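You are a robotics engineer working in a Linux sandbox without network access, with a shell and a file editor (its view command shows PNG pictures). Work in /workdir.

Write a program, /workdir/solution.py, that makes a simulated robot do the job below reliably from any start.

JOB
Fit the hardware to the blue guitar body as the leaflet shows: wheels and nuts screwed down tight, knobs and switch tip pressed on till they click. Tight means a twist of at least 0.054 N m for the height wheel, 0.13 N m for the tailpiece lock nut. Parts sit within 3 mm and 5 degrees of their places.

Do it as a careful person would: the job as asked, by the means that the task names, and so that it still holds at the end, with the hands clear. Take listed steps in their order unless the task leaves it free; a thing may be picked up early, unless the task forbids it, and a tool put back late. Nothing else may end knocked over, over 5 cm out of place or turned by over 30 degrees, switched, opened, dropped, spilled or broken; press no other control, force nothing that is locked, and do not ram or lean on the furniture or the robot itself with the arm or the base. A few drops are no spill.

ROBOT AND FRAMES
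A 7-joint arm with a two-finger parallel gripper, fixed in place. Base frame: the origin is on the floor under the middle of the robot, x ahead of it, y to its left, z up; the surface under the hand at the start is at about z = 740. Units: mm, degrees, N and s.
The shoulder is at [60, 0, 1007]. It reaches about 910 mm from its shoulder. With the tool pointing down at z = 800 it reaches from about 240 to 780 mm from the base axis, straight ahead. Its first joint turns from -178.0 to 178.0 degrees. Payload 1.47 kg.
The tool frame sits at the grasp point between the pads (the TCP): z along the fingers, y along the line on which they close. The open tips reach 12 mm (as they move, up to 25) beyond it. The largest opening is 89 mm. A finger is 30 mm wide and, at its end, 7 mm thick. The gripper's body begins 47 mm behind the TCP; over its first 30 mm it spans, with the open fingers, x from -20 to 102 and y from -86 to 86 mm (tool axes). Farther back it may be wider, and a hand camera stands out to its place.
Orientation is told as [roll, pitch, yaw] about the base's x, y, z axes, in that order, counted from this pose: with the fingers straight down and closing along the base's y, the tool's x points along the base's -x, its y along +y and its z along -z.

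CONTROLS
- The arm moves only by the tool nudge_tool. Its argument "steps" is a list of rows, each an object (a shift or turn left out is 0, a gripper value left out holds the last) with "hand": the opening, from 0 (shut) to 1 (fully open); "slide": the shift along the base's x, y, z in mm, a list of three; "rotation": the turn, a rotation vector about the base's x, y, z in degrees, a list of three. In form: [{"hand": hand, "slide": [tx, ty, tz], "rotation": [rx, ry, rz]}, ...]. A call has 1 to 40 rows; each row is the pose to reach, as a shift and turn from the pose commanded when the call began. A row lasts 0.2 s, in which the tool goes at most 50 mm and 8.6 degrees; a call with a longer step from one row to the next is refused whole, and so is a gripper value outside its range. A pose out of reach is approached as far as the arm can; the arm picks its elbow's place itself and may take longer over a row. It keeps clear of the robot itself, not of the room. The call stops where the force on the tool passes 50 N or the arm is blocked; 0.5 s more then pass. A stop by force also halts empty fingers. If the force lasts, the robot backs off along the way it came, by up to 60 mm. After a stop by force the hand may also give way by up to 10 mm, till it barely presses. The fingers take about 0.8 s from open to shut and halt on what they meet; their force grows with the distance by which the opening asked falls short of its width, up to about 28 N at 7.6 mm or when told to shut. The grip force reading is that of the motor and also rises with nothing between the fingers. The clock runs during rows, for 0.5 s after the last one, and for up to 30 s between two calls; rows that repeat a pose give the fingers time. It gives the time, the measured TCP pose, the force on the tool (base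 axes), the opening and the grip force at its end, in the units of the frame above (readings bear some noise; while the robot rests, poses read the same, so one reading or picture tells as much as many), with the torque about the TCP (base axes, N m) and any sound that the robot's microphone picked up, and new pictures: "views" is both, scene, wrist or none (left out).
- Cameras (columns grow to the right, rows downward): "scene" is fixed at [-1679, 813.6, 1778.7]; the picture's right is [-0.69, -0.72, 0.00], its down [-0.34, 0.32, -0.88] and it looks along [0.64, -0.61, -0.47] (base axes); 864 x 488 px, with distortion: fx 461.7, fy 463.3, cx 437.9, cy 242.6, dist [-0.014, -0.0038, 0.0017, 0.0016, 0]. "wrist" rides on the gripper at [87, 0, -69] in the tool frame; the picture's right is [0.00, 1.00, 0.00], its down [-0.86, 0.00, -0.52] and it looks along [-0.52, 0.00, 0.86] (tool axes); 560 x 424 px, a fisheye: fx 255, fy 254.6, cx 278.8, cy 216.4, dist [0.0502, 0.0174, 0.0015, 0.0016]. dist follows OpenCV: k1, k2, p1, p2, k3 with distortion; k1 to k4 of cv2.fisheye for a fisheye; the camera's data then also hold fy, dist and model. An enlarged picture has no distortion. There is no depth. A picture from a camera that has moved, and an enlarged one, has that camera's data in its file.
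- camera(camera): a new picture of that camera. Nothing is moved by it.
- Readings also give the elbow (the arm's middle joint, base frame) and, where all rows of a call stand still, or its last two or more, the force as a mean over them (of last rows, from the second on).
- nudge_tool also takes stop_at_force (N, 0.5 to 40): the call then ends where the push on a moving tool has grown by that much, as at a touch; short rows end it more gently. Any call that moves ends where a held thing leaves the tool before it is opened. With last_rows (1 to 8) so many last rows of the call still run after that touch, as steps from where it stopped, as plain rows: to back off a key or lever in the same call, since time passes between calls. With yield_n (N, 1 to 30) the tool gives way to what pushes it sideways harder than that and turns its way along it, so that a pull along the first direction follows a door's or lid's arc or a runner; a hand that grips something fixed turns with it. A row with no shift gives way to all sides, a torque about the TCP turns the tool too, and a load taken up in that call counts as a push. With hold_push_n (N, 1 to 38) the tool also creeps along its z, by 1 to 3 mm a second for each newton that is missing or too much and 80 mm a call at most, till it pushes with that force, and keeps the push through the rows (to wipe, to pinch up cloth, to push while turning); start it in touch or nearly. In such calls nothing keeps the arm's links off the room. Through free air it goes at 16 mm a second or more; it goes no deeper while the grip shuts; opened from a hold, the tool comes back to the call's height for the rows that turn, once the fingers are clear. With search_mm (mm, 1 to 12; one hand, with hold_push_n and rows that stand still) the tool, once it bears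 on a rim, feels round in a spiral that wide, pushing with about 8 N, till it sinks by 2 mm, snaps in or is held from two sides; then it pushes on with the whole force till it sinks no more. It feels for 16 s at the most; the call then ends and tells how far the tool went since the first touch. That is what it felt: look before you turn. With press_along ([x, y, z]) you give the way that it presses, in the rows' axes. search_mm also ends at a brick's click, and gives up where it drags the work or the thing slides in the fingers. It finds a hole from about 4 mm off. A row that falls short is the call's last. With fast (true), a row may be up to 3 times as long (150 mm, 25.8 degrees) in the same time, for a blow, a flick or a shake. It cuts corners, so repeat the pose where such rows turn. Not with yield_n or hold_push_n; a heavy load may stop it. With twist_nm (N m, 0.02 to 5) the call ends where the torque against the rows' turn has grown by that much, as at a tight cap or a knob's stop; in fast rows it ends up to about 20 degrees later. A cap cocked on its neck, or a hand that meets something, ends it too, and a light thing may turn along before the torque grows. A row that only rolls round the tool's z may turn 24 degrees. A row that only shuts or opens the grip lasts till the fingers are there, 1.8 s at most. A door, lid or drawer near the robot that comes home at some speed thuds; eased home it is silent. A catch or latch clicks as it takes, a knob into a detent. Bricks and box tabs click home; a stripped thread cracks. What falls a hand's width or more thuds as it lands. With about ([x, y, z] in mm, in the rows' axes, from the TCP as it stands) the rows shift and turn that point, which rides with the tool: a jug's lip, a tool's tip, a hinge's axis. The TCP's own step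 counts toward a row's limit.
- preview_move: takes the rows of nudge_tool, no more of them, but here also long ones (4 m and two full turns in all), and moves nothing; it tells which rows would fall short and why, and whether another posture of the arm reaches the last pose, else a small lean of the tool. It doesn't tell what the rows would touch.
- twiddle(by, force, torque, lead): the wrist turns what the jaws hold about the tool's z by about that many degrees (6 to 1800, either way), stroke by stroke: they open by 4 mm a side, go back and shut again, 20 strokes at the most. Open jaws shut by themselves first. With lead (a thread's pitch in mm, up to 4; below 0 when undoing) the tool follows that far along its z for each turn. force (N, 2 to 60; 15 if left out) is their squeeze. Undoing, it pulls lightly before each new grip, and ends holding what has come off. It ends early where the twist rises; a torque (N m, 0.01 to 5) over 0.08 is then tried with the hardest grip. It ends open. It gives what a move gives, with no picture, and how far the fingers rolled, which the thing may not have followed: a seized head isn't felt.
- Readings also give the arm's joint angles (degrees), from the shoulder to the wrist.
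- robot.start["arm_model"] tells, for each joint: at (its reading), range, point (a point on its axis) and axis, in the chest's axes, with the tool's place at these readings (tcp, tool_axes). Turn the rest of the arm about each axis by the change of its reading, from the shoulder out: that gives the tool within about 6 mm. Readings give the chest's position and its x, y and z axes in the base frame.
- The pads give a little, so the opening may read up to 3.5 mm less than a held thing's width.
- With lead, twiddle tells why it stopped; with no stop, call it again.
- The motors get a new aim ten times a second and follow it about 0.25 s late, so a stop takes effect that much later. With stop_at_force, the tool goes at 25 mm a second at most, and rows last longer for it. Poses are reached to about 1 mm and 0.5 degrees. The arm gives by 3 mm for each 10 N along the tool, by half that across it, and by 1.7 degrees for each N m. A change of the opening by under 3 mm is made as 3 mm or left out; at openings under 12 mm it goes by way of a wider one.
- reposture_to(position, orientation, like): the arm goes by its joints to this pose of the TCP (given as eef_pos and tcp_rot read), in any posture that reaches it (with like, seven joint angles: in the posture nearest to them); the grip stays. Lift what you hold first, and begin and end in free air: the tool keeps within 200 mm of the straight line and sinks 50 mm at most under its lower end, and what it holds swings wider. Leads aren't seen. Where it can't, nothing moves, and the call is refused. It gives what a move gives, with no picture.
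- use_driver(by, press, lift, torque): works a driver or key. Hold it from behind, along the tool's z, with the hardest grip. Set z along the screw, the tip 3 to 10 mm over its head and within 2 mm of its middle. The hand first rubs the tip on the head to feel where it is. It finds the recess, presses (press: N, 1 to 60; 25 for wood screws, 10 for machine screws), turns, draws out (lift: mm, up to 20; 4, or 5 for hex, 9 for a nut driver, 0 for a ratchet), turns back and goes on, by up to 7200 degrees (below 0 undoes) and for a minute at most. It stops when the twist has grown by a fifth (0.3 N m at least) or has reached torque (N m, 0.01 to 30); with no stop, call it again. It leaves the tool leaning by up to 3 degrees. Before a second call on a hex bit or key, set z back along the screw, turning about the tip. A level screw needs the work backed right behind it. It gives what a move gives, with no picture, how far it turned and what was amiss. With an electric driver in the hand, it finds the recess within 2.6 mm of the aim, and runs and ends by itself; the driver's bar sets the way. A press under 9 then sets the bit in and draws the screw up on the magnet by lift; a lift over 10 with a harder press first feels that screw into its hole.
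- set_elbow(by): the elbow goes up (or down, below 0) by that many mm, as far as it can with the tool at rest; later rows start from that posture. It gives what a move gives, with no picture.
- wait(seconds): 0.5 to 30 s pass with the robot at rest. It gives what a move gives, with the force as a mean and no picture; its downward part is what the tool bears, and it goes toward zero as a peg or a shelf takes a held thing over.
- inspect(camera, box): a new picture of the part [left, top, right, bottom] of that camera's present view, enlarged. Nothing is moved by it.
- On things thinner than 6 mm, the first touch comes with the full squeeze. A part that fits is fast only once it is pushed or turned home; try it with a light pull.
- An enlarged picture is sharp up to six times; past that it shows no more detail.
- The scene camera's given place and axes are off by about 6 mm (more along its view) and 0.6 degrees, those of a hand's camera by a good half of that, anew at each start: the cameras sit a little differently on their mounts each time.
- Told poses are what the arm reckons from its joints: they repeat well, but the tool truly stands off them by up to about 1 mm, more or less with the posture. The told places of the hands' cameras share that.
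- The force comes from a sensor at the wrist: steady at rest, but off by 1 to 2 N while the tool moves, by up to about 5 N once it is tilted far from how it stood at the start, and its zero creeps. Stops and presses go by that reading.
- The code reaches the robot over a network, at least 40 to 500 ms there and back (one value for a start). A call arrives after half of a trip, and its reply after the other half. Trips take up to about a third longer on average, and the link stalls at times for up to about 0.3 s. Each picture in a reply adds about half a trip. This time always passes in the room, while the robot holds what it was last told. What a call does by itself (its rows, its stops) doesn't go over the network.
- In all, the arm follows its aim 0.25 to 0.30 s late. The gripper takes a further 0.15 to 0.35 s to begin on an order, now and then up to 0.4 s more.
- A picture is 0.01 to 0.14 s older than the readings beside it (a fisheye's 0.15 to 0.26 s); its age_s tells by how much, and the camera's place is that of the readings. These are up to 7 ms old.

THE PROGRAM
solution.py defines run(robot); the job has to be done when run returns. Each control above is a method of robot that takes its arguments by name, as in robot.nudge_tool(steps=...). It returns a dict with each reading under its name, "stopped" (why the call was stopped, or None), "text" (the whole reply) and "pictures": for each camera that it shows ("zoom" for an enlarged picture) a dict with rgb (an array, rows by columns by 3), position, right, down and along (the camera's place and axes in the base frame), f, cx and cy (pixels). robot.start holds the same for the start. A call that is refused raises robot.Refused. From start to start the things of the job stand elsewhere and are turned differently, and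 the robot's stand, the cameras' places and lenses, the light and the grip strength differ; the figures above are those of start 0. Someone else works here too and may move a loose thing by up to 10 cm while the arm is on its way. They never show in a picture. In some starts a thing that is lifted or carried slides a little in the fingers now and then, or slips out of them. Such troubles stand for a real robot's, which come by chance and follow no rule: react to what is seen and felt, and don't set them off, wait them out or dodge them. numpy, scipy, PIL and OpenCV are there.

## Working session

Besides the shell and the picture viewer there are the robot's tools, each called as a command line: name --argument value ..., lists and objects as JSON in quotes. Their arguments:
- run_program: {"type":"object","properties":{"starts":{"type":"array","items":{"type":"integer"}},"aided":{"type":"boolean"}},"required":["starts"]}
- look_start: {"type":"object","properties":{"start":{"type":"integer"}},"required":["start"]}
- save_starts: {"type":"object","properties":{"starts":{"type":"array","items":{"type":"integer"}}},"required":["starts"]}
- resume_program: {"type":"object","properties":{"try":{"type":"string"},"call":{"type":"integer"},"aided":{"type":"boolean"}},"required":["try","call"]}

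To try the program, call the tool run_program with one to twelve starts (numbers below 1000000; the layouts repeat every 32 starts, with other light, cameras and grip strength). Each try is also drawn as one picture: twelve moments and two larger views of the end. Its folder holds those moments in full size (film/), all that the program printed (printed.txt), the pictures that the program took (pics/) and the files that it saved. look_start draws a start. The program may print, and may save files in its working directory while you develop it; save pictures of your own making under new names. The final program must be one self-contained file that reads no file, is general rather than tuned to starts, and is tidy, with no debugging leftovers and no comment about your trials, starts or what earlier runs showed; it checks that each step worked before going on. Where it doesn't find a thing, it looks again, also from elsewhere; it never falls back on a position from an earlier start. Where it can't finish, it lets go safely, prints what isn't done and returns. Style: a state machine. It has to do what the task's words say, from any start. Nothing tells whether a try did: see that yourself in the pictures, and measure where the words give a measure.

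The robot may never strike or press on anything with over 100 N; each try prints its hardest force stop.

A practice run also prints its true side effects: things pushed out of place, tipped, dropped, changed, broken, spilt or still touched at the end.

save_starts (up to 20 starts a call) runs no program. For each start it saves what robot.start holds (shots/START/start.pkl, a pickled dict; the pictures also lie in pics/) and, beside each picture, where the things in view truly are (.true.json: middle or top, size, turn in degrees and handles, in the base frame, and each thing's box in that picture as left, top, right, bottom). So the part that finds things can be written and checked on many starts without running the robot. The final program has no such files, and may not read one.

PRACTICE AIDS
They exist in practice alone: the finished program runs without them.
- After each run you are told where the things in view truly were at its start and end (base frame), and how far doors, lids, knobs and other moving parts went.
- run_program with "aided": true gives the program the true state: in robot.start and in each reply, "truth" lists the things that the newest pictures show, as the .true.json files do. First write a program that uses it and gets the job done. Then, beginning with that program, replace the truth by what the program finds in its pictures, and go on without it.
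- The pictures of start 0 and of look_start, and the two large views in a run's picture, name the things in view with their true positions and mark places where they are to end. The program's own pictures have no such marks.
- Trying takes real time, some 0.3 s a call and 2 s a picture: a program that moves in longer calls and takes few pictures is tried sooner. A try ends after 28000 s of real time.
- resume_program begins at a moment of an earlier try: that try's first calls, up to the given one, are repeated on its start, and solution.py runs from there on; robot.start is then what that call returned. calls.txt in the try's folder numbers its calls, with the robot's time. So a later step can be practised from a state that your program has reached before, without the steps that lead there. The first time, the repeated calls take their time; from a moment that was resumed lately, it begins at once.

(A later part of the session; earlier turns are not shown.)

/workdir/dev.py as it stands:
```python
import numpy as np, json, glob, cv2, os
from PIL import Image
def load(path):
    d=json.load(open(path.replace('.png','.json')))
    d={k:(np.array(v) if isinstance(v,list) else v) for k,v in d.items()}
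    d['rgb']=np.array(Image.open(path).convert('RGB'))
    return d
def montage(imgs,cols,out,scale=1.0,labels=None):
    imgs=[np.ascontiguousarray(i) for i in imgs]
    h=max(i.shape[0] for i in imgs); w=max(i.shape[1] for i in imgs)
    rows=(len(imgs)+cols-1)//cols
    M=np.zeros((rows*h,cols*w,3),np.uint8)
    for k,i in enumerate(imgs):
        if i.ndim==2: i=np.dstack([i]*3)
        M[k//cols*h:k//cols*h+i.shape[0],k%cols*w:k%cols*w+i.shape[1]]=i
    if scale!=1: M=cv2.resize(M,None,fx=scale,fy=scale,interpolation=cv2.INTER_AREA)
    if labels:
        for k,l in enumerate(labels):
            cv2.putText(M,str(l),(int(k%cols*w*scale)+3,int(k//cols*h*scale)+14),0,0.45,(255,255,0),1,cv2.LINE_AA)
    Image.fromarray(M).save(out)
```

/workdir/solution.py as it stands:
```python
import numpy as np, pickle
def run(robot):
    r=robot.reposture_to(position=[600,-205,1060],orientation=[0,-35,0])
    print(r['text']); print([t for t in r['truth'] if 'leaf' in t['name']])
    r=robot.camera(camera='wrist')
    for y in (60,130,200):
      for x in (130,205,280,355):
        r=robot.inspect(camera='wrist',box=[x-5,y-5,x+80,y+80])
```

View /tmp/a.png

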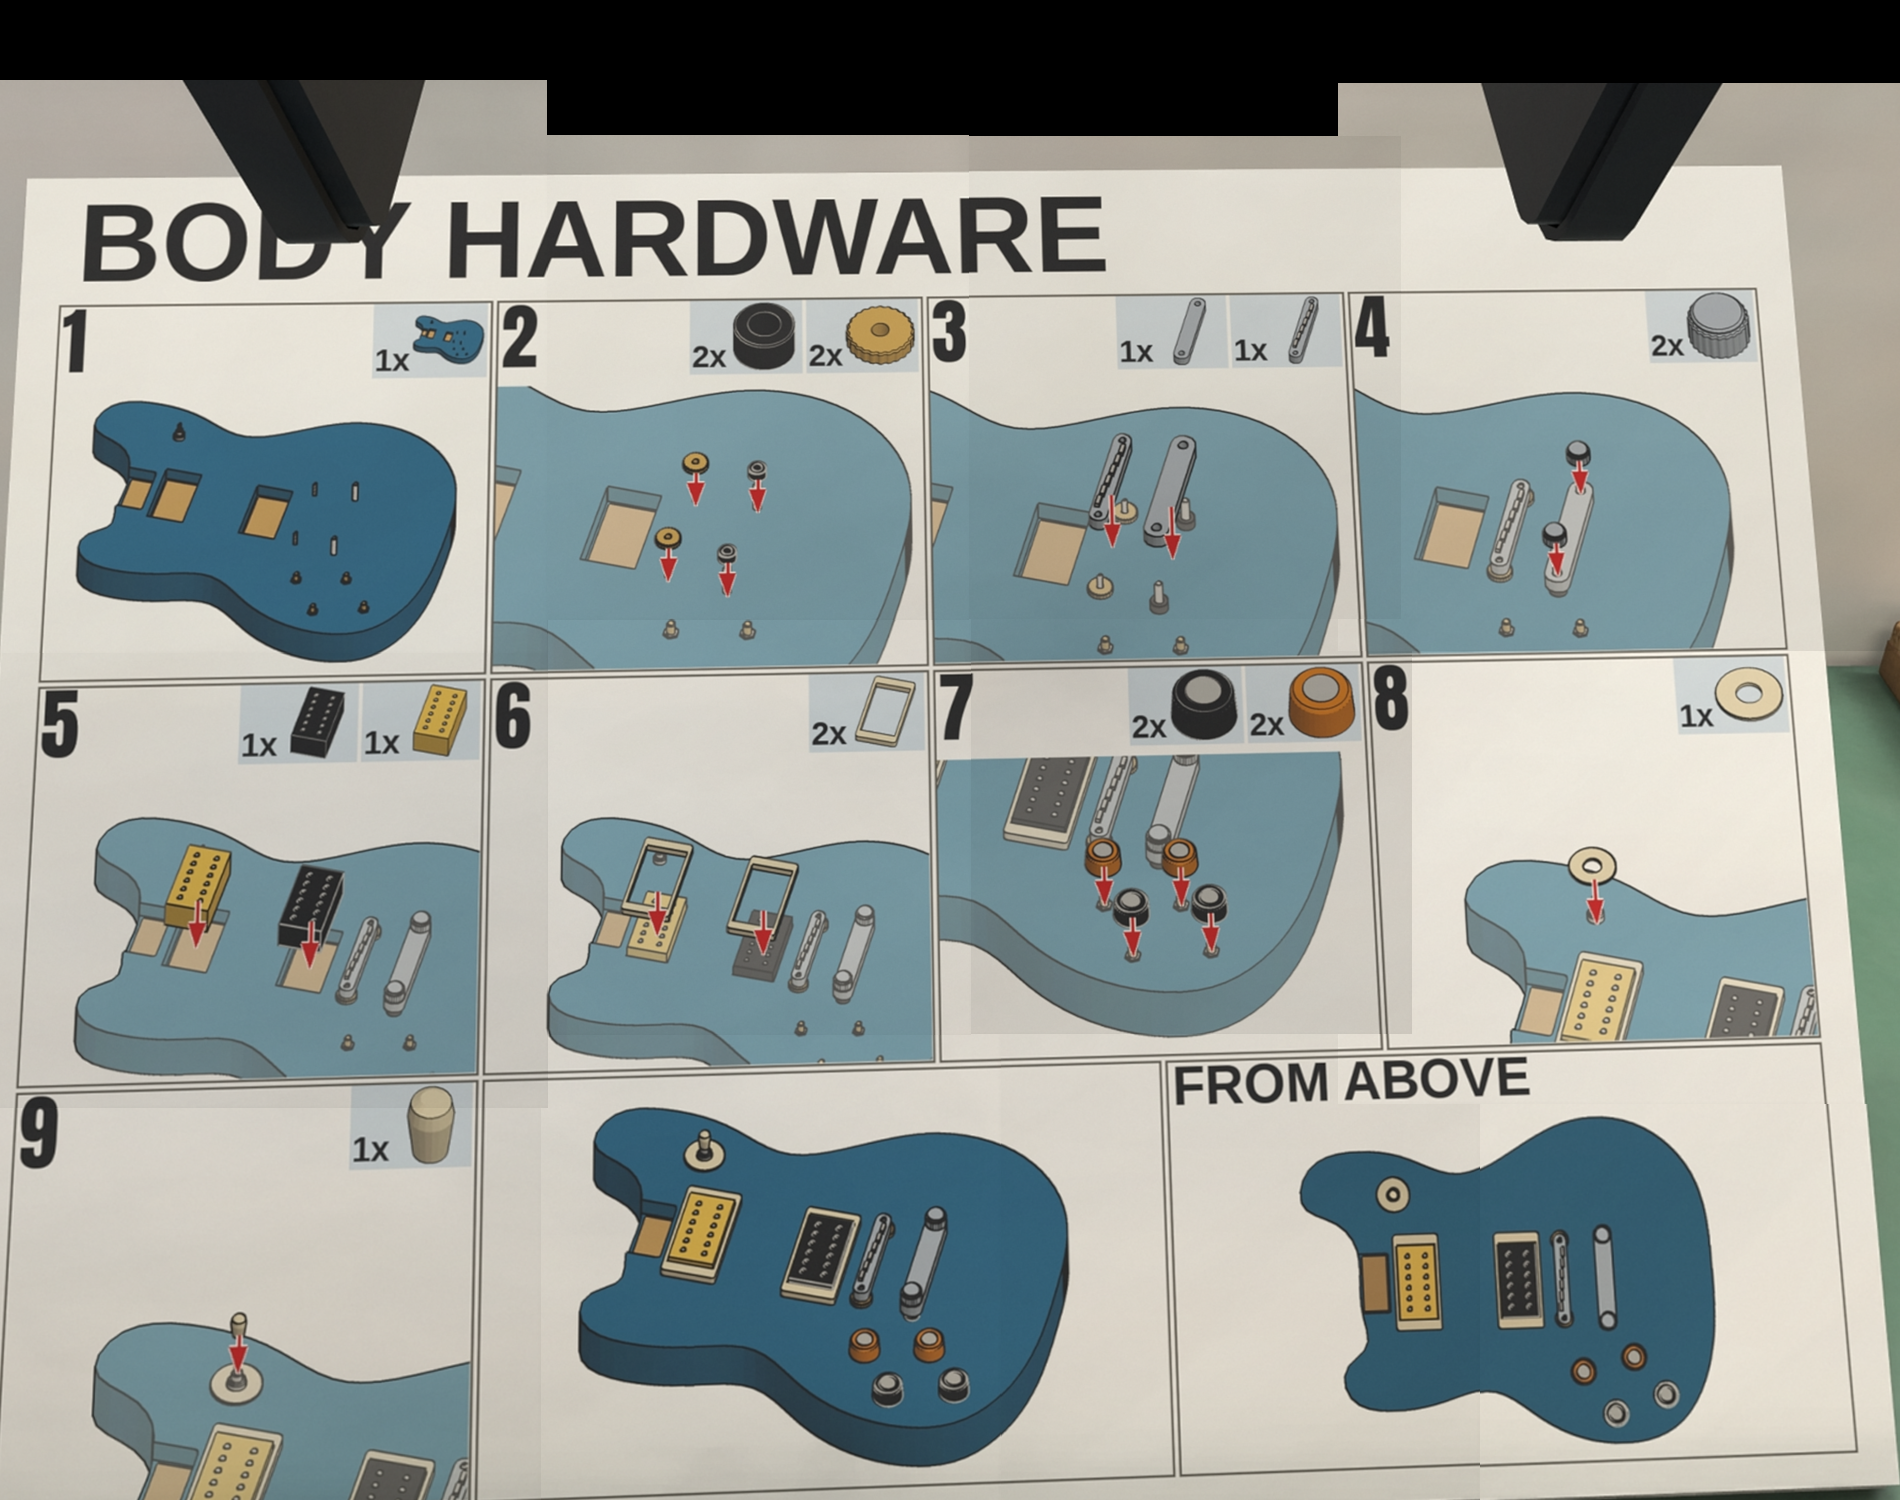

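```bash
cd /workdir
cat > base.py <<'E'
import numpy as np, cv2, pickle
from scipy.spatial.transform import Rotation as Rot

DOWN = np.diag([-1.0, 1.0, -1.0])
CAM_AT = np.array([87.0, 0.0, -69.0])
def rot(axis, deg):
    return Rot.from_rotvec(np.radians(deg) * np.asarray(axis, float) / np.linalg.norm(axis)).as_matrix()
def rz(d): return rot([0, 0, 1], d)
def tool_axes(rpy): return Rot.from_euler('xyz', rpy, degrees=True).as_matrix() @ DOWN
def to_rpy(R): return Rot.from_matrix(R @ DOWN).as_euler('xyz', degrees=True).tolist()
def hand(yaw, lean=0.0):
    """tool x (camera side) towards yaw; lean>0 turns camera view to straight down at 31"""
    return rz(yaw + 180) @ DOWN @ rot([0, 1, 0], lean)
def fish(pic, P):
    q = (np.asarray(P, float) - pic['position']) @ np.array([pic['right'], pic['down'], pic['along']]).T
    r = np.hypot(q[..., 0], q[..., 1]) + 1e-9
    t = np.arctan2(r, q[..., 2]); k = pic['dist']
    s = t * (1 + k[0] * t**2 + k[1] * t**4 + k[2] * t**6 + k[3] * t**8) / r
    return np.stack([pic['cx'] + pic['f'] * s * q[..., 0], pic['cy'] + pic['fy'] * s * q[..., 1]], -1)
class Arm:
    def __init__(s, robot):
        s.robot = robot; s.last = robot.start
        s.p = np.array(robot.start['eef_pos']); s.R = tool_axes(robot.start['tcp_rot'])
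        w = robot.start.get('pictures', {}).get('wrist')
        if w is None: w = robot.camera(camera='wrist')['pictures']['wrist']
        s.lens = {k: w[k] for k in ('f', 'fy', 'cx', 'cy', 'dist')}
        s.cp = s.R.T @ (w['position'] - s.p); s.cR = s.R.T @ np.array([w['right'], w['down'], w['along']]).T
        s.truth = {}; s.note(robot.start); s.shots = []
    def note(s, r):
        for t in r.get('truth') or []: s.truth[(t['name'], tuple(t['centre']))] = t
        if 'eef_pos' in r: s.last = r
        return r
    def jump(s, p, R, like=None):
        az = np.degrees(np.arctan2(p[1], p[0] - 60)); yaw = np.degrees(np.arctan2(R[1, 0], R[0, 0]))
        like = like or [az, 0, 0, 110, 0, 70, float((az - yaw + 180) % 360 - 180)]
        r = s.note(s.robot.reposture_to(position=[float(x) for x in p], orientation=to_rpy(R), like=[float(x) for x in like]))
        s.p, s.R = np.array(p, float), R
        return r
    def move(s, p=None, R=None, hand=None, step=40, turn=8, hold=0, **kw):
        p = s.p if p is None else np.array(p, float); R = s.R if R is None else R
        d = p - s.p; w = Rot.from_matrix(R @ s.R.T).as_rotvec(degrees=True)
        n = max(1, int(np.ceil(max(np.linalg.norm(d) / step, np.linalg.norm(w) / turn))))
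        rows = [{'slide': (d * i / n).tolist(), 'rotation': (w * i / n).tolist()} for i in list(range(1, n + 1)) + [n] * hold]
        if hand is not None: rows[0]['hand'] = float(hand)
        r = s.note(s.robot.nudge_tool(steps=rows, **kw))
        s.p, s.R = p, R
        if r['stopped']: s.p = np.array(r['eef_pos']); s.R = tool_axes(r['tcp_rot'])
        return r
    def cam(s):
        p = np.array(s.last['eef_pos']); R = tool_axes(s.last['tcp_rot']); C = R @ s.cR
        return dict(s.lens, position=p + R @ s.cp, right=C[:, 0], down=C[:, 1], along=C[:, 2])
    def wide(s, tag=''):
        r = s.note(s.robot.camera(camera='wrist')); pic = r['pictures']['wrist']
        s.shots.append(dict(pic, tag=tag, eef=s.last['eef_pos'], rpy=s.last['tcp_rot'], width=s.last['gripper_width'])); return pic
    def zoom(s, P, size, tag=''):
        c = s.cam(); u = fish(c, P); h = max(30, 255 * size / 2 / np.linalg.norm(P - c['position']))
        box = [int(max(0, u[0] - h)), int(max(0, u[1] - h)), int(min(560, u[0] + h)), int(min(424, u[1] + h))]
        r = s.note(s.robot.inspect(camera='wrist', box=box)); pic = r['pictures']['zoom']
        s.shots.append(dict(pic, tag=tag, box=box, P=np.array(P), eef=s.last['eef_pos'], rpy=s.last['tcp_rot'], width=s.last['gripper_width'])); return pic
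    def aim(s, P, dist, yaw, lean, jump=True):
        R = hand(yaw, lean); p = np.asarray(P) - R @ s.cR[:, 2] * dist - R @ s.cp
        return s.jump(p, R) if jump else s.move(p, R, hold=1)
    def save(s):
        for x in s.shots: x['rgb'] = cv2.imencode('.png', x['rgb'])[1]
        pickle.dump({'shots': s.shots, 'truth': list(s.truth.values())}, open('data.pkl', 'wb'))
def true_board(a):
    T = list(a.truth.values())
    for t in T:
        if t['name'] == 'body work board': return np.array(t['centre'][:2]), t['yaw']
    for nm, uv in (('switch ring', (400, -100)), ('pickup ring', (-365, 0)), ('height wheel', (302.5, -125))):
        L = [t for t in T if t['name'] == nm]
        if len(L) == (1 if nm == 'switch ring' else 2):
            yaw = L[0]['yaw']; return np.mean([t['centre'][:2] for t in L], 0) - rz(yaw)[:2, :2] @ uv, yaw
E
cat > p_survey.py <<'E'
def run(robot):
    a = Arm(robot)
    c, yaw = true_board(a)
    B = lambda u, v, z: np.r_[c + rz(yaw)[:2, :2] @ [u, v], z]
    print('board', c, yaw)
    for u, v in ((-330, 0), (0, 0), (330, 0)):
        try:
            r = a.aim(B(u, v, 753), 400, yaw + 90, 31); print(r['joint angles'])
            a.wide('over')
            if u: 
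                for du in (-70, 70):
                    for dv in (-110, 110): a.zoom(B(u + du, v + dv, 753), 260, 'tile')
            else: a.zoom(B(u, v, 753), 480, 'body')
        except robot.Refused as e: print('refused', e)
    for k in sorted(a.truth):
        t = a.truth[k]; q = rz(-yaw)[:2, :2] @ (np.array(t['centre'][:2]) - c)
        if t['name'] not in ('height wheel','pickup ring','tailpiece spacer','switch ring'): print(t['name'], np.round(q), t['centre'][2], t['size'], (t['yaw'] - yaw) % 360, t['tilt'])
    a.save()
E
cat base.py p_survey.py > solution.py
```

```text
(no output)
```

run_program --starts '[3]' --aided true

```text
start 3: the program ran to its end; ended at 12 s after 15 calls; force stops 0; side effects: none; picture: runs/005_start3/film.png
truly, at the start (base frame, mm): gold humbucker middle [624.0, 403.0, 766.0], turned 117.0 degrees; pickup ring middle [486.0, 390.0, 764.0], turned -90.0 degrees; black humbucker middle [634.0, 257.0, 766.0], turned 163.0 degrees; pickup ring middle [486.0, 310.0, 764.0], turned -90.0 degrees; saddle bridge middle [312.0, 428.0, 760.0], turned -149.0 degrees; tailpiece middle [371.0, 320.0, 758.0], turned -90.0 degrees; tailpiece spacer middle [418.0, -290.0, 765.0], turned -90.0 degrees; tailpiece spacer middle [418.0, -345.0, 765.0], turned -90.0 degrees; switch ring middle [386.0, -415.0, 762.0], turned -90.0 degrees; height wheel middle [361.0, -290.0, 764.0], turned -90.0 degrees; tailpiece lock nut middle [615.0, -244.0, 758.0], turned 93.0 degrees; height wheel middle [361.0, -345.0, 764.0], turned -90.0 degrees; tailpiece lock nut middle [305.0, -246.0, 748.0], turned 90.0 degrees; amber speed knob middle [659.0, -306.0, 760.0], turned -23.0 degrees; amber speed knob middle [300.0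, -167.0, 753.0], turned -153.0 degrees; black speed knob middle [459.0, -340.0, 760.0], turned -166.0 degrees
truly, at the end (base frame, mm): gold humbucker middle [624.0, 403.0, 766.0], turned 117.0 degrees; pickup ring middle [486.0, 390.0, 764.0], turned -90.0 degrees; black humbucker middle [634.0, 257.0, 766.0], turned 163.0 degrees; pickup ring middle [486.0, 310.0, 764.0], turned -90.0 degrees; saddle bridge middle [312.0, 428.0, 760.0], turned -149.0 degrees; tailpiece middle [371.0, 320.0, 758.0], turned -90.0 degrees; tailpiece spacer middle [418.0, -290.0, 765.0], turned -90.0 degrees; tailpiece spacer middle [418.0, -345.0, 765.0], turned -90.0 degrees; switch ring middle [386.0, -415.0, 762.0], turned -90.0 degrees; height wheel middle [361.0, -290.0, 764.0], turned -90.0 degrees; tailpiece lock nut middle [615.0, -244.0, 758.0], turned 93.0 degrees; height wheel middle [361.0, -345.0, 764.0], turned -90.0 degrees; tailpiece lock nut middle [305.0, -246.0, 748.0], turned 90.0 degrees; amber speed knob middle [659.0, -306.0, 760.0], turned -23.0 degrees; amber speed knob middle [300.0, -167.0, 753.0], turned -153.0 degrees; black speed knob middle [459.0, -340.0, 760.0], turned -166.0 degrees
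board [486. -15.] -90.0
[23.8, -12.6, 21.3, 124.7, -23.8, 47.1, 58.9]
[-2.0, -40.9, -0.8, 150.3, 1.4, 39.7, -3.4]
[-22.6, -8.0, -25.7, 120.1, 26.4, 48.7, -63.0]
amber speed knob [ 152. -186.] 753.0 [25.0, 25.0, 14.0] 297.0 43
amber speed knob [291. 173.] 760.0 [25.0, 25.0, 14.0] 67.0 0
black humbucker [-272.  148.] 766.0 [38.0, 70.0, 27.0] 253.0 0
black speed knob [325. -27.] 760.0 [25.0, 25.0, 14.0] 284.0 0
black speed knob [317.  99.] 760.0 [25.0, 25.0, 14.0] 96.0 0
gold humbucker [-418.  138.] 766.0 [38.0, 70.0, 27.0] 207.0 0
saddle bridge [-443. -174.] 760.0 [13.0, 86.0, 14.0] 301.0 0
tailpiece [-335. -115.] 758.0 [18.0, 100.0, 11.0] 0.0 0
tailpiece lock nut [ 231. -181.] 748.0 [17.0, 17.0, 11.0] 180.0 90
tailpiece lock nut [229. 129.] 758.0 [17.0, 17.0, 11.0] 183.0 0
```

```bash
cd /workdir; ls runs/005_start3 runs/005_start3/*/ | head -30 | tr '\n' ' '; cat >> dev.py <<'E'
import pickle
def data(run):
    f=glob.glob(f'/workdir/runs/{run}*/**/data.pkl',recursive=True)[0]
    d=pickle.load(open(f,'rb'))
    for s in d['shots']: s['rgb']=cv2.imdecode(s['rgb'],1)
    return d
E
python3 -c "
from dev import *
d=data('005')
S=d['shots']
montage([s['rgb'] for s in S],4,'/tmp/a.png',0.8)
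"
```

```text
runs/005_start3: calls.txt data.pkl film film.png pics printed.txt solution.py  runs/005_start3/film/: 00_0s.png 01_0s.png 02_5s.png 03_5s.png 04_5s.png 05_5s.png 06_11s.png 07_11s.png 08_11s.png 09_11s.png 10_12s.png 11_12s.png  runs/005_start3/pics/: 000_scene.json 000_scene.png 000_wrist.json 000_wrist.png 002_wrist.json 002_wrist.png 
```

View /tmp/a.png

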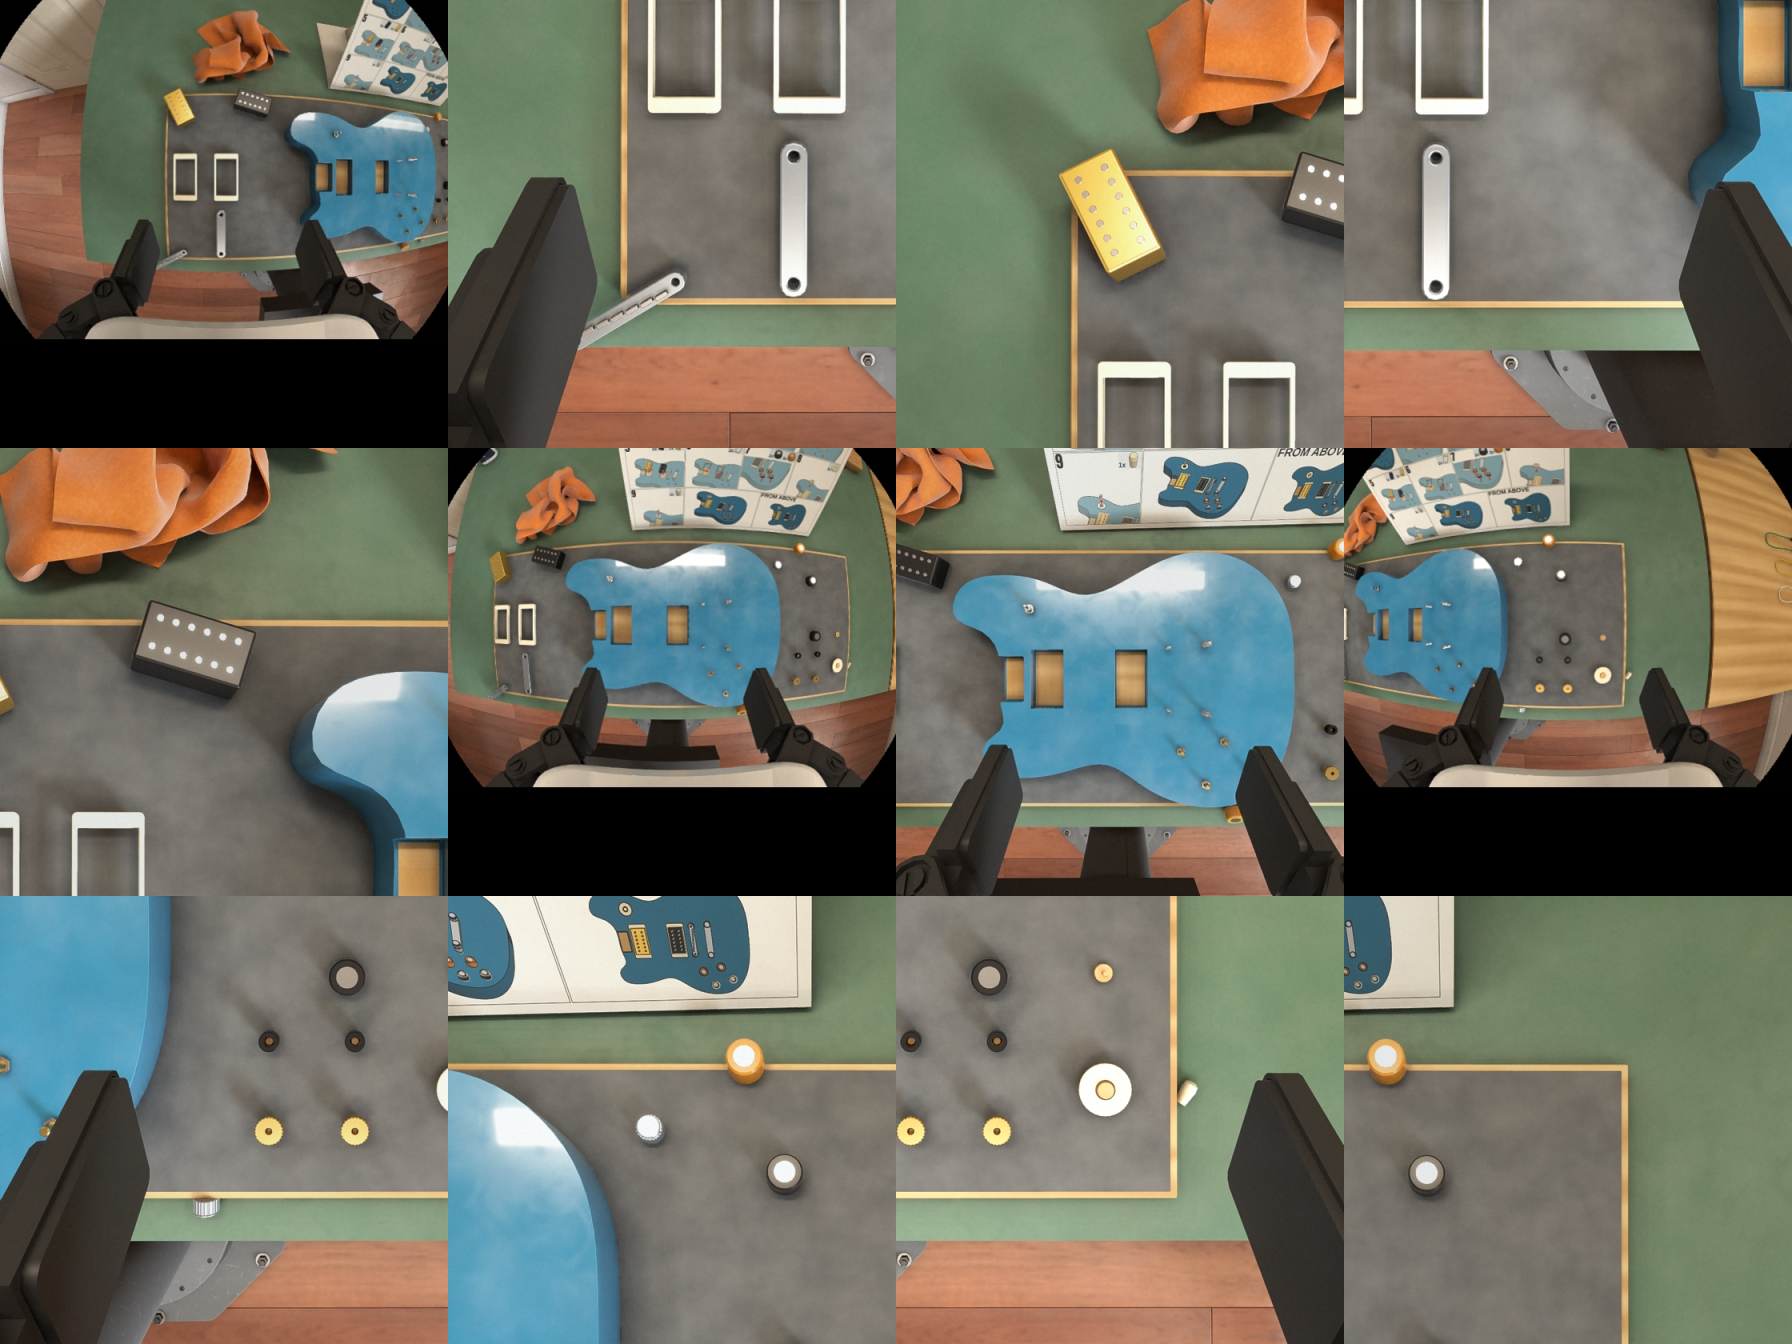

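```bash
cd /workdir; cat > p_survey.py <<'E'
def run(robot):
    a = Arm(robot)
    if true_board(a) is None:
        a.jump([450,50,1200], hand(0,31)); a.wide()
    c, yaw = true_board(a)
    B = lambda u, v, z: np.r_[c + rz(yaw)[:2, :2] @ [u, v], z]
    for u, v, d in ((-370, 0, 420), (0, 0, 420), (220,-130,280), (400,-130,280), (400,100,300), (220,130,330)):
        try:
            r = a.aim(B(u, v, 753), d, yaw + 90, 31 if u<=0 or v<0 else 15)
            a.move(hand=0, hold=1)
            a.wide('over')
            a.zoom(B(u, v+(20 if v<0 else 0), 753), 300 if u>0 else 480, 'tile')
        except robot.Refused as e: print('refused', u, v)
    a.board=(c,yaw)
    a.truth['board']={'name':'board','centre':c,'yaw':yaw}
    a.save()
E
cat base.py p_survey.py > solution.py
```

```text
(no output)
```

run_program --starts '[0,1,2,4,5,6,7,8]' --aided true

```text
start 0: the program ran to its end; ended at 23 s after 21 calls; force stops 0; side effects: none; picture: runs/006_start0/film.png
truly, at the start (base frame, mm): gold humbucker middle [133.0, 697.0, 766.0], turned -25.0 degrees; pickup ring middle [68.0, 619.0, 764.0], turned -45.0 degrees; black humbucker middle [208.0, 611.0, 766.0], turned -146.0 degrees; pickup ring middle [124.0, 563.0, 764.0], turned -45.0 degrees; saddle bridge middle [-8.0, 511.0, 760.0], turned -154.0 degrees; tailpiece middle [-12.0, 623.0, 745.0], turned -49.0 degrees; tailpiece spacer middle [501.0, 91.0, 765.0], turned -45.0 degrees; tailpiece spacer middle [540.0, 52.0, 765.0], turned -45.0 degrees; switch ring middle [566.0, -21.0, 762.0], turned -45.0 degrees; height wheel middle [460.0, 50.0, 764.0], turned -45.0 degrees; tailpiece lock nut middle [418.0, 28.0, 758.0], turned -140.0 degrees; height wheel middle [499.0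, 11.0, 764.0], turned -45.0 degrees; tailpiece lock nut middle [479.0, 117.0, 758.0], turned 162.0 degrees; amber speed knob middle [597.0, 110.0, 760.0], turned -177.0 degrees; amber speed knob middle [525.0, 126.0, 760.0], turned 133.0 degrees; black speed knob middle [692.0, 202.0, 760.0], turned -43.0 degrees
truly, at the end (base frame, mm): gold humbucker middle [133.0, 697.0, 766.0], turned -25.0 degrees; pickup ring middle [68.0, 619.0, 764.0], turned -45.0 degrees; black humbucker middle [208.0, 611.0, 766.0], turned -146.0 degrees; pickup ring middle [124.0, 563.0, 764.0], turned -45.0 degrees; saddle bridge middle [-8.0, 511.0, 760.0], turned -154.0 degrees; tailpiece middle [-12.0, 623.0, 745.0], turned -49.0 degrees; tailpiece spacer middle [540.0, 52.0, 765.0], turned -45.0 degrees; switch ring middle [566.0, -21.0, 762.0], turned -45.0 degrees; amber speed knob middle [597.0, 110.0, 760.0], turned -177.0 degrees; amber speed knob middle [525.0, 126.0, 760.0], turned 133.0 degrees; black speed knob middle [692.0, 202.0, 760.0], turned -43.0 degrees; black speed knob middle [662.0, 298.0, 752.0], turned 137.0 degrees; switch tip middle [699.0, 26.0, 745.0], turned 24.0 degrees; guitar hardware leaflet middle [655.0, 505.0, 873.0], turned -43.0 degrees; guitar body middle [354.0, 332.0, 788.0], turned -45.0 degrees; body work board middle [354.0, 333.0, 752.0], turned -45.0 degrees
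refused 220 -130

start 1: the program ran to its end; ended at 25 s after 24 calls; force stops 0; side effects: none; picture: runs/006_start1/film.png
truly, at the start (base frame, mm): gold humbucker middle [220.0, 771.0, 766.0], turned -45.0 degrees; pickup ring middle [139.0, 690.0, 764.0], turned -45.0 degrees; black humbucker middle [258.0, 590.0, 766.0], turned -32.0 degrees; pickup ring middle [195.0, 634.0, 764.0], turned -45.0 degrees; saddle bridge middle [-19.0, 615.0, 747.0], turned 129.0 degrees; tailpiece middle [59.0, 561.0, 758.0], turned -45.0 degrees; tailpiece spacer middle [571.0, 161.0, 765.0], turned -45.0 degrees; tailpiece spacer middle [610.0, 122.0, 765.0], turned -45.0 degrees; switch ring middle [637.0, 50.0, 762.0], turned -45.0 degrees; height wheel middle [531.0, 121.0, 764.0], turned -45.0 degrees; height wheel middle [570.0, 82.0, 764.0], turned -45.0 degrees; tailpiece lock nut middle [468.0, 99.0, 749.0], turned -79.0 degrees; amber speed knob middle [662.0, 297.0, 760.0], turned -153.0 degrees; amber speed knob middle [677.0, 191.0, 760.0], turned 80.0 degrees; black speed knob middle [715.0, 387.0, 747.0], turned 148.0 degrees; black speed knob middle [648.0, 153.0, 760.0], turned -173.0 degrees
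truly, at the end (base frame, mm): gold humbucker middle [220.0, 771.0, 766.0], turned -45.0 degrees; pickup ring middle [139.0, 690.0, 764.0], turned -45.0 degrees; black humbucker middle [258.0, 590.0, 766.0], turned -32.0 degrees; pickup ring middle [195.0, 634.0, 764.0], turned -45.0 degrees; saddle bridge middle [-19.0, 615.0, 747.0], turned 129.0 degrees; tailpiece middle [59.0, 561.0, 758.0], turned -45.0 degrees; tailpiece spacer middle [610.0, 122.0, 765.0], turned -45.0 degrees; switch ring middle [637.0, 50.0, 762.0], turned -45.0 degrees; tailpiece lock nut middle [739.0, 350.0, 745.0], turned 3.0 degrees; amber speed knob middle [662.0, 297.0, 760.0], turned -153.0 degrees; amber speed knob middle [677.0, 191.0, 760.0], turned 80.0 degrees; black speed knob middle [715.0, 387.0, 747.0], turned 148.0 degrees; black speed knob middle [648.0, 153.0, 760.0], turned -173.0 degrees; switch tip middle [584.0, -22.0, 745.0], turned 27.0 degrees; guitar hardware leaflet middle [729.0, 572.0, 873.0], turned -46.0 degrees; guitar body middle [425.0, 403.0, 788.0], turned -45.0 degrees

start 2: the program ran to its end; ended at 28 s after 21 calls; force stops 0; side effects: none; picture: runs/006_start2/film.png
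truly, at the start (base frame, mm): gold humbucker middle [73.0, 639.0, 763.0], turned 51.0 degrees; pickup ring middle [174.0, 655.0, 764.0], turned -45.0 degrees; black humbucker middle [344.0, 611.0, 766.0], turned 134.0 degrees; pickup ring middle [231.0, 598.0, 764.0], turned -45.0 degrees; saddle bridge middle [45.0, 556.0, 760.0], turned 121.0 degrees; tailpiece middle [285.0, 759.0, 758.0], turned -179.0 degrees; switch ring middle [672.0, 15.0, 762.0], turned -45.0 degrees; height wheel middle [566.0, 86.0, 764.0], turned -45.0 degrees; height wheel middle [605.0, 47.0, 764.0], turned -45.0 degrees; amber speed knob middle [749.0, 353.0, 747.0], turned 112.0 degrees; amber speed knob middle [667.0, 435.0, 747.0], turned 169.0 degrees; black speed knob middle [705.0, 269.0, 760.0], turned -102.0 degrees; black speed knob middle [701.0, 187.0, 760.0], turned -155.0 degrees; guitar body middle [460.0, 367.0, 788.0], turned -45.0 degrees; body work board middle [460.0, 368.0, 752.0], turned -45.0 degrees
truly, at the end (base frame, mm): gold humbucker middle [73.0, 639.0, 763.0], turned 51.0 degrees; pickup ring middle [174.0, 655.0, 764.0], turned -45.0 degrees; black humbucker middle [344.0, 611.0, 766.0], turned 134.0 degrees; pickup ring middle [231.0, 598.0, 764.0], turned -45.0 degrees; saddle bridge middle [45.0, 556.0, 760.0], turned 121.0 degrees; tailpiece middle [285.0, 759.0, 758.0], turned -179.0 degrees; tailpiece spacer middle [646.0, 87.0, 765.0], turned -45.0 degrees; switch ring middle [672.0, 15.0, 762.0], turned -45.0 degrees; tailpiece lock nut middle [790.0, 261.0, 758.0], turned -106.0 degrees; tailpiece lock nut middle [738.0, 226.0, 758.0], turned 175.0 degrees; amber speed knob middle [749.0, 353.0, 747.0], turned 112.0 degrees; amber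 speed knob middle [667.0, 435.0, 747.0], turned 169.0 degrees; black speed knob middle [705.0, 269.0, 760.0], turned -102.0 degrees; black speed knob middle [701.0, 187.0, 760.0], turned -155.0 degrees; switch tip middle [644.0, -26.0, 758.0], turned 128.0 degrees; guitar hardware leaflet middle [785.0, 512.0, 873.0], turned -43.0 degrees
refused 400 100

start 4: the program ran to its end; ended at 23 s after 21 calls; force stops 0; side effects: none; picture: runs/006_start4/film.png
truly, at the start (base frame, mm): gold humbucker middle [257.0, 690.0, 766.0], turned -143.0 degrees; pickup ring middle [174.0, 584.0, 764.0], turned -45.0 degrees; black humbucker middle [339.0, 631.0, 766.0], turned 89.0 degrees; pickup ring middle [231.0, 527.0, 764.0], turned -45.0 degrees; saddle bridge middle [52.0, 522.0, 760.0], turned 26.0 degrees; tailpiece middle [122.0, 437.0, 758.0], turned -64.0 degrees; switch ring middle [672.0, -56.0, 762.0], turned -45.0 degrees; height wheel middle [566.0, 15.0, 764.0], turned -45.0 degrees; tailpiece lock nut middle [753.0, 278.0, 745.0], turned -179.0 degrees; height wheel middle [605.0, -24.0, 764.0], turned -45.0 degrees; tailpiece lock nut middle [724.0, 139.0, 758.0], turned 89.0 degrees; amber speed knob middle [534.0, -42.0, 753.0], turned -15.0 degrees; amber speed knob middle [689.0, 341.0, 747.0], turned 153.0 degrees; black speed knob middle [645.0, 71.0, 760.0], turned -47.0 degrees; black speed knob middle [663.0, 162.0, 760.0], turned 53.0 degrees; guitar body middle [460.0, 296.0, 788.0], turned -45.0 degrees
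truly, at the end (base frame, mm): gold humbucker middle [257.0, 690.0, 766.0], turned -143.0 degrees; pickup ring middle [174.0, 584.0, 764.0], turned -45.0 degrees; black humbucker middle [339.0, 631.0, 766.0], turned 89.0 degrees; pickup ring middle [231.0, 527.0, 764.0], turned -45.0 degrees; saddle bridge middle [52.0, 522.0, 760.0], turned 26.0 degrees; tailpiece middle [122.0, 437.0, 758.0], turned -64.0 degrees; tailpiece spacer middle [646.0, 16.0, 765.0], turned -45.0 degrees; switch ring middle [672.0, -56.0, 762.0], turned -45.0 degrees; tailpiece lock nut middle [753.0, 278.0, 745.0], turned -179.0 degrees; tailpiece lock nut middle [724.0, 139.0, 758.0], turned 89.0 degrees; amber speed knob middle [534.0, -42.0, 753.0], turned -15.0 degrees; amber speed knob middle [689.0, 341.0, 747.0], turned 153.0 degrees; black speed knob middle [645.0, 71.0, 760.0], turned -47.0 degrees; black speed knob middle [663.0, 162.0, 760.0], turned 53.0 degrees; switch tip middle [646.0, -128.0, 758.0], turned 25.0 degrees; guitar hardware leaflet middle [736.0, 474.0, 873.0], turned -45.0 degrees
refused 400 100

start 5: the program ran to its end; ended at 30 s after 24 calls; force stops 0; side effects: none; picture: runs/006_start5/film.png
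truly, at the start (base frame, mm): gold humbucker middle [180.0, 713.0, 766.0], turned 12.0 degrees; pickup ring middle [33.0, 655.0, 764.0], turned -45.0 degrees; black humbucker middle [173.0, 572.0, 766.0], turned -62.0 degrees; pickup ring middle [89.0, 598.0, 764.0], turned -45.0 degrees; saddle bridge middle [76.0, 340.0, 747.0], turned -141.0 degrees; tailpiece middle [-43.0, 532.0, 758.0], turned 92.0 degrees; tailpiece spacer middle [504.0, 87.0, 765.0], turned -45.0 degrees; switch ring middle [531.0, 15.0, 762.0], turned -45.0 degrees; height wheel middle [425.0, 86.0, 764.0], turned -45.0 degrees; tailpiece lock nut middle [567.0, 158.0, 758.0], turned -137.0 degrees; height wheel middle [464.0, 47.0, 764.0], turned -45.0 degrees; tailpiece lock nut middle [385.0, 38.0, 745.0], turned -162.0 degrees; amber speed knob middle [604.0, 195.0, 760.0], turned 4.0 degrees; amber speed knob middle [318.0, 108.0, 754.0], turned 140.0 degrees; black speed knob middle [642.0, 306.0, 754.0], turned -147.0 degrees; black speed knob middle [617.0, 264.0, 760.0], turned 71.0 degrees
truly, at the end (base frame, mm): gold humbucker middle [180.0, 713.0, 766.0], turned 12.0 degrees; pickup ring middle [33.0, 655.0, 764.0], turned -45.0 degrees; black humbucker middle [173.0, 572.0, 766.0], turned -62.0 degrees; pickup ring middle [89.0, 598.0, 764.0], turned -45.0 degrees; saddle bridge middle [76.0, 340.0, 747.0], turned -141.0 degrees; tailpiece middle [-43.0, 532.0, 758.0], turned 92.0 degrees; tailpiece spacer middle [504.0, 87.0, 765.0], turned -45.0 degrees; switch ring middle [531.0, 15.0, 762.0], turned -45.0 degrees; tailpiece lock nut middle [567.0, 158.0, 758.0], turned -137.0 degrees; amber speed knob middle [604.0, 195.0, 760.0], turned 4.0 degrees; amber speed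 knob middle [318.0, 108.0, 754.0], turned 140.0 degrees; black speed knob middle [642.0, 306.0, 754.0], turned -147.0 degrees; black speed knob middle [617.0, 264.0, 760.0], turned 71.0 degrees; guitar hardware leaflet middle [596.0, 566.0, 873.0], turned -45.0 degrees; guitar body middle [319.0, 367.0, 788.0], turned -45.0 degrees; body work board middle [319.0, 368.0, 752.0], turned -45.0 degrees

start 6: the program ran to its end; ended at 30 s after 24 calls; force stops 0; side effects: none; picture: runs/006_start6/film.png
truly, at the start (base frame, mm): gold humbucker middle [220.0, 630.0, 766.0], turned -45.0 degrees; pickup ring middle [139.0, 549.0, 764.0], turned -45.0 degrees; black humbucker middle [350.0, 544.0, 766.0], turned 133.0 degrees; pickup ring middle [195.0, 492.0, 764.0], turned -45.0 degrees; saddle bridge middle [141.0, 646.0, 754.0], turned -8.0 degrees; tailpiece middle [37.0, 486.0, 758.0], turned -2.0 degrees; tailpiece spacer middle [571.0, 20.0, 765.0], turned -45.0 degrees; tailpiece spacer middle [610.0, -19.0, 765.0], turned -45.0 degrees; switch ring middle [637.0, -91.0, 762.0], turned -45.0 degrees; height wheel middle [531.0, -21.0, 764.0], turned -45.0 degrees; tailpiece lock nut middle [438.0, -39.0, 745.0], turned -94.0 degrees; height wheel middle [570.0, -59.0, 764.0], turned -45.0 degrees; tailpiece lock nut middle [357.0, 41.0, 745.0], turned -66.0 degrees; amber speed knob middle [692.0, 126.0, 760.0], turned -78.0 degrees; amber speed knob middle [657.0, 12.0, 760.0], turned 68.0 degrees; black speed knob middle [682.0, 178.0, 760.0], turned -41.0 degrees
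truly, at the end (base frame, mm): gold humbucker middle [220.0, 630.0, 766.0], turned -45.0 degrees; pickup ring middle [139.0, 549.0, 764.0], turned -45.0 degrees; black humbucker middle [350.0, 544.0, 766.0], turned 133.0 degrees; pickup ring middle [195.0, 492.0, 764.0], turned -45.0 degrees; saddle bridge middle [141.0, 646.0, 754.0], turned -8.0 degrees; tailpiece middle [37.0, 486.0, 758.0], turned -2.0 degrees; tailpiece spacer middle [610.0, -19.0, 765.0], turned -45.0 degrees; switch ring middle [637.0, -91.0, 762.0], turned -45.0 degrees; tailpiece lock nut middle [438.0, -39.0, 745.0], turned -94.0 degrees; amber speed knob middle [692.0, 126.0, 760.0], turned -78.0 degrees; amber speed knob middle [657.0, 12.0, 760.0], turned 68.0 degrees; black speed knob middle [682.0, 178.0, 760.0], turned -41.0 degrees; black speed knob middle [718.0, 240.0, 747.0], turned -61.0 degrees; switch tip middle [787.0, -35.0, 745.0], turned -109.0 degrees; guitar hardware leaflet middle [722.0, 427.0, 873.0], turned -47.0 degrees; guitar body middle [425.0, 261.0, 788.0], turned -45.0 degrees

start 7: the program ran to its end; ended at 25 s after 24 calls; force stops 0; side effects: none; picture: runs/006_start7/film.png
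truly, at the start (base frame, mm): gold humbucker middle [201.0, 727.0, 766.0], turned 149.0 degrees; pickup ring middle [103.0, 584.0, 764.0], turned -45.0 degrees; black humbucker middle [311.0, 581.0, 766.0], turned -125.0 degrees; pickup ring middle [160.0, 528.0, 764.0], turned -45.0 degrees; saddle bridge middle [211.0, 651.0, 760.0], turned -43.0 degrees; tailpiece middle [-45.0, 531.0, 753.0], turned 177.0 degrees; switch ring middle [602.0, -56.0, 762.0], turned -45.0 degrees; height wheel middle [496.0, 15.0, 764.0], turned -45.0 degrees; height wheel middle [535.0, -24.0, 764.0], turned -45.0 degrees; amber speed knob middle [694.0, 225.0, 760.0], turned -52.0 degrees; amber speed knob middle [428.0, -8.0, 747.0], turned 119.0 degrees; black speed knob middle [653.0, 168.0, 760.0], turned 138.0 degrees; black speed knob middle [741.0, 173.0, 760.0], turned -97.0 degrees; body work board middle [390.0, 298.0, 752.0], turned -45.0 degrees; guitar body middle [390.0, 296.0, 788.0], turned -45.0 degrees
truly, at the end (base frame, mm): gold humbucker middle [201.0, 727.0, 766.0], turned 149.0 degrees; pickup ring middle [103.0, 584.0, 764.0], turned -45.0 degrees; black humbucker middle [311.0, 581.0, 766.0], turned -125.0 degrees; pickup ring middle [160.0, 528.0, 764.0], turned -45.0 degrees; saddle bridge middle [211.0, 651.0, 760.0], turned -43.0 degrees; tailpiece middle [-45.0, 531.0, 753.0], turned 177.0 degrees; tailpiece spacer middle [575.0, 16.0, 765.0], turned -45.0 degrees; switch ring middle [602.0, -56.0, 762.0], turned -45.0 degrees; tailpiece lock nut middle [668.0, 115.0, 758.0], turned 87.0 degrees; amber speed knob middle [694.0, 225.0, 760.0], turned -52.0 degrees; amber speed knob middle [428.0, -8.0, 747.0], turned 119.0 degrees; black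 speed knob middle [653.0, 168.0, 760.0], turned 138.0 degrees; black speed knob middle [741.0, 173.0, 760.0], turned -97.0 degrees; switch tip middle [742.0, -19.0, 745.0], turned -105.0 degrees; guitar hardware leaflet middle [689.0, 466.0, 873.0], turned -40.0 degrees; guitar body middle [390.0, 296.0, 788.0], turned -45.0 degrees

start 8: the program ran to its end; ended at 19 s after 21 calls; force stops 0; side effects: none; picture: runs/006_start8/film.png
truly, at the start (base frame, mm): gold humbucker middle [119.0, 756.0, 763.0], turned -87.0 degrees; pickup ring middle [68.0, 619.0, 764.0], turned -45.0 degrees; black humbucker middle [243.0, 668.0, 766.0], turned -1.0 degrees; pickup ring middle [124.0, 563.0, 764.0], turned -45.0 degrees; saddle bridge middle [21.0, 395.0, 747.0], turned 47.0 degrees; tailpiece middle [-30.0, 515.0, 758.0], turned -70.0 degrees; tailpiece spacer middle [501.0, 91.0, 765.0], turned -45.0 degrees; tailpiece spacer middle [540.0, 52.0, 765.0], turned -45.0 degrees; switch ring middle [566.0, -21.0, 762.0], turned -45.0 degrees; height wheel middle [460.0, 50.0, 764.0], turned -45.0 degrees; tailpiece lock nut middle [412.0, 64.0, 758.0], turned -155.0 degrees; height wheel middle [499.0, 11.0, 764.0], turned -45.0 degrees; tailpiece lock nut middle [456.0, -32.0, 745.0], turned -118.0 degrees; amber speed knob middle [670.0, 177.0, 760.0], turned 45.0 degrees; amber speed knob middle [553.0, 129.0, 760.0], turned -56.0 degrees; black speed knob middle [617.0, 151.0, 760.0], turned 103.0 degrees
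truly, at the end (base frame, mm): gold humbucker middle [119.0, 756.0, 763.0], turned -87.0 degrees; pickup ring middle [68.0, 619.0, 764.0], turned -45.0 degrees; black humbucker middle [243.0, 668.0, 766.0], turned -1.0 degrees; pickup ring middle [124.0, 563.0, 764.0], turned -45.0 degrees; saddle bridge middle [21.0, 395.0, 747.0], turned 47.0 degrees; tailpiece middle [-30.0, 515.0, 758.0], turned -70.0 degrees; tailpiece spacer middle [540.0, 52.0, 765.0], turned -45.0 degrees; switch ring middle [566.0, -21.0, 762.0], turned -45.0 degrees; tailpiece lock nut middle [412.0, 64.0, 758.0], turned -155.0 degrees; amber speed knob middle [670.0, 177.0, 760.0], turned 45.0 degrees; amber speed knob middle [553.0, 129.0, 760.0], turned -56.0 degrees; black speed knob middle [617.0, 151.0, 760.0], turned 103.0 degrees; black speed knob middle [552.0, 198.0, 760.0], turned -149.0 degrees; switch tip middle [650.0, 63.0, 758.0], turned -165.0 degrees; guitar hardware leaflet middle [639.0, 488.0, 873.0], turned -50.0 degrees; guitar body middle [354.0, 332.0, 788.0], turned -45.0 degrees
refused 220 -130
```

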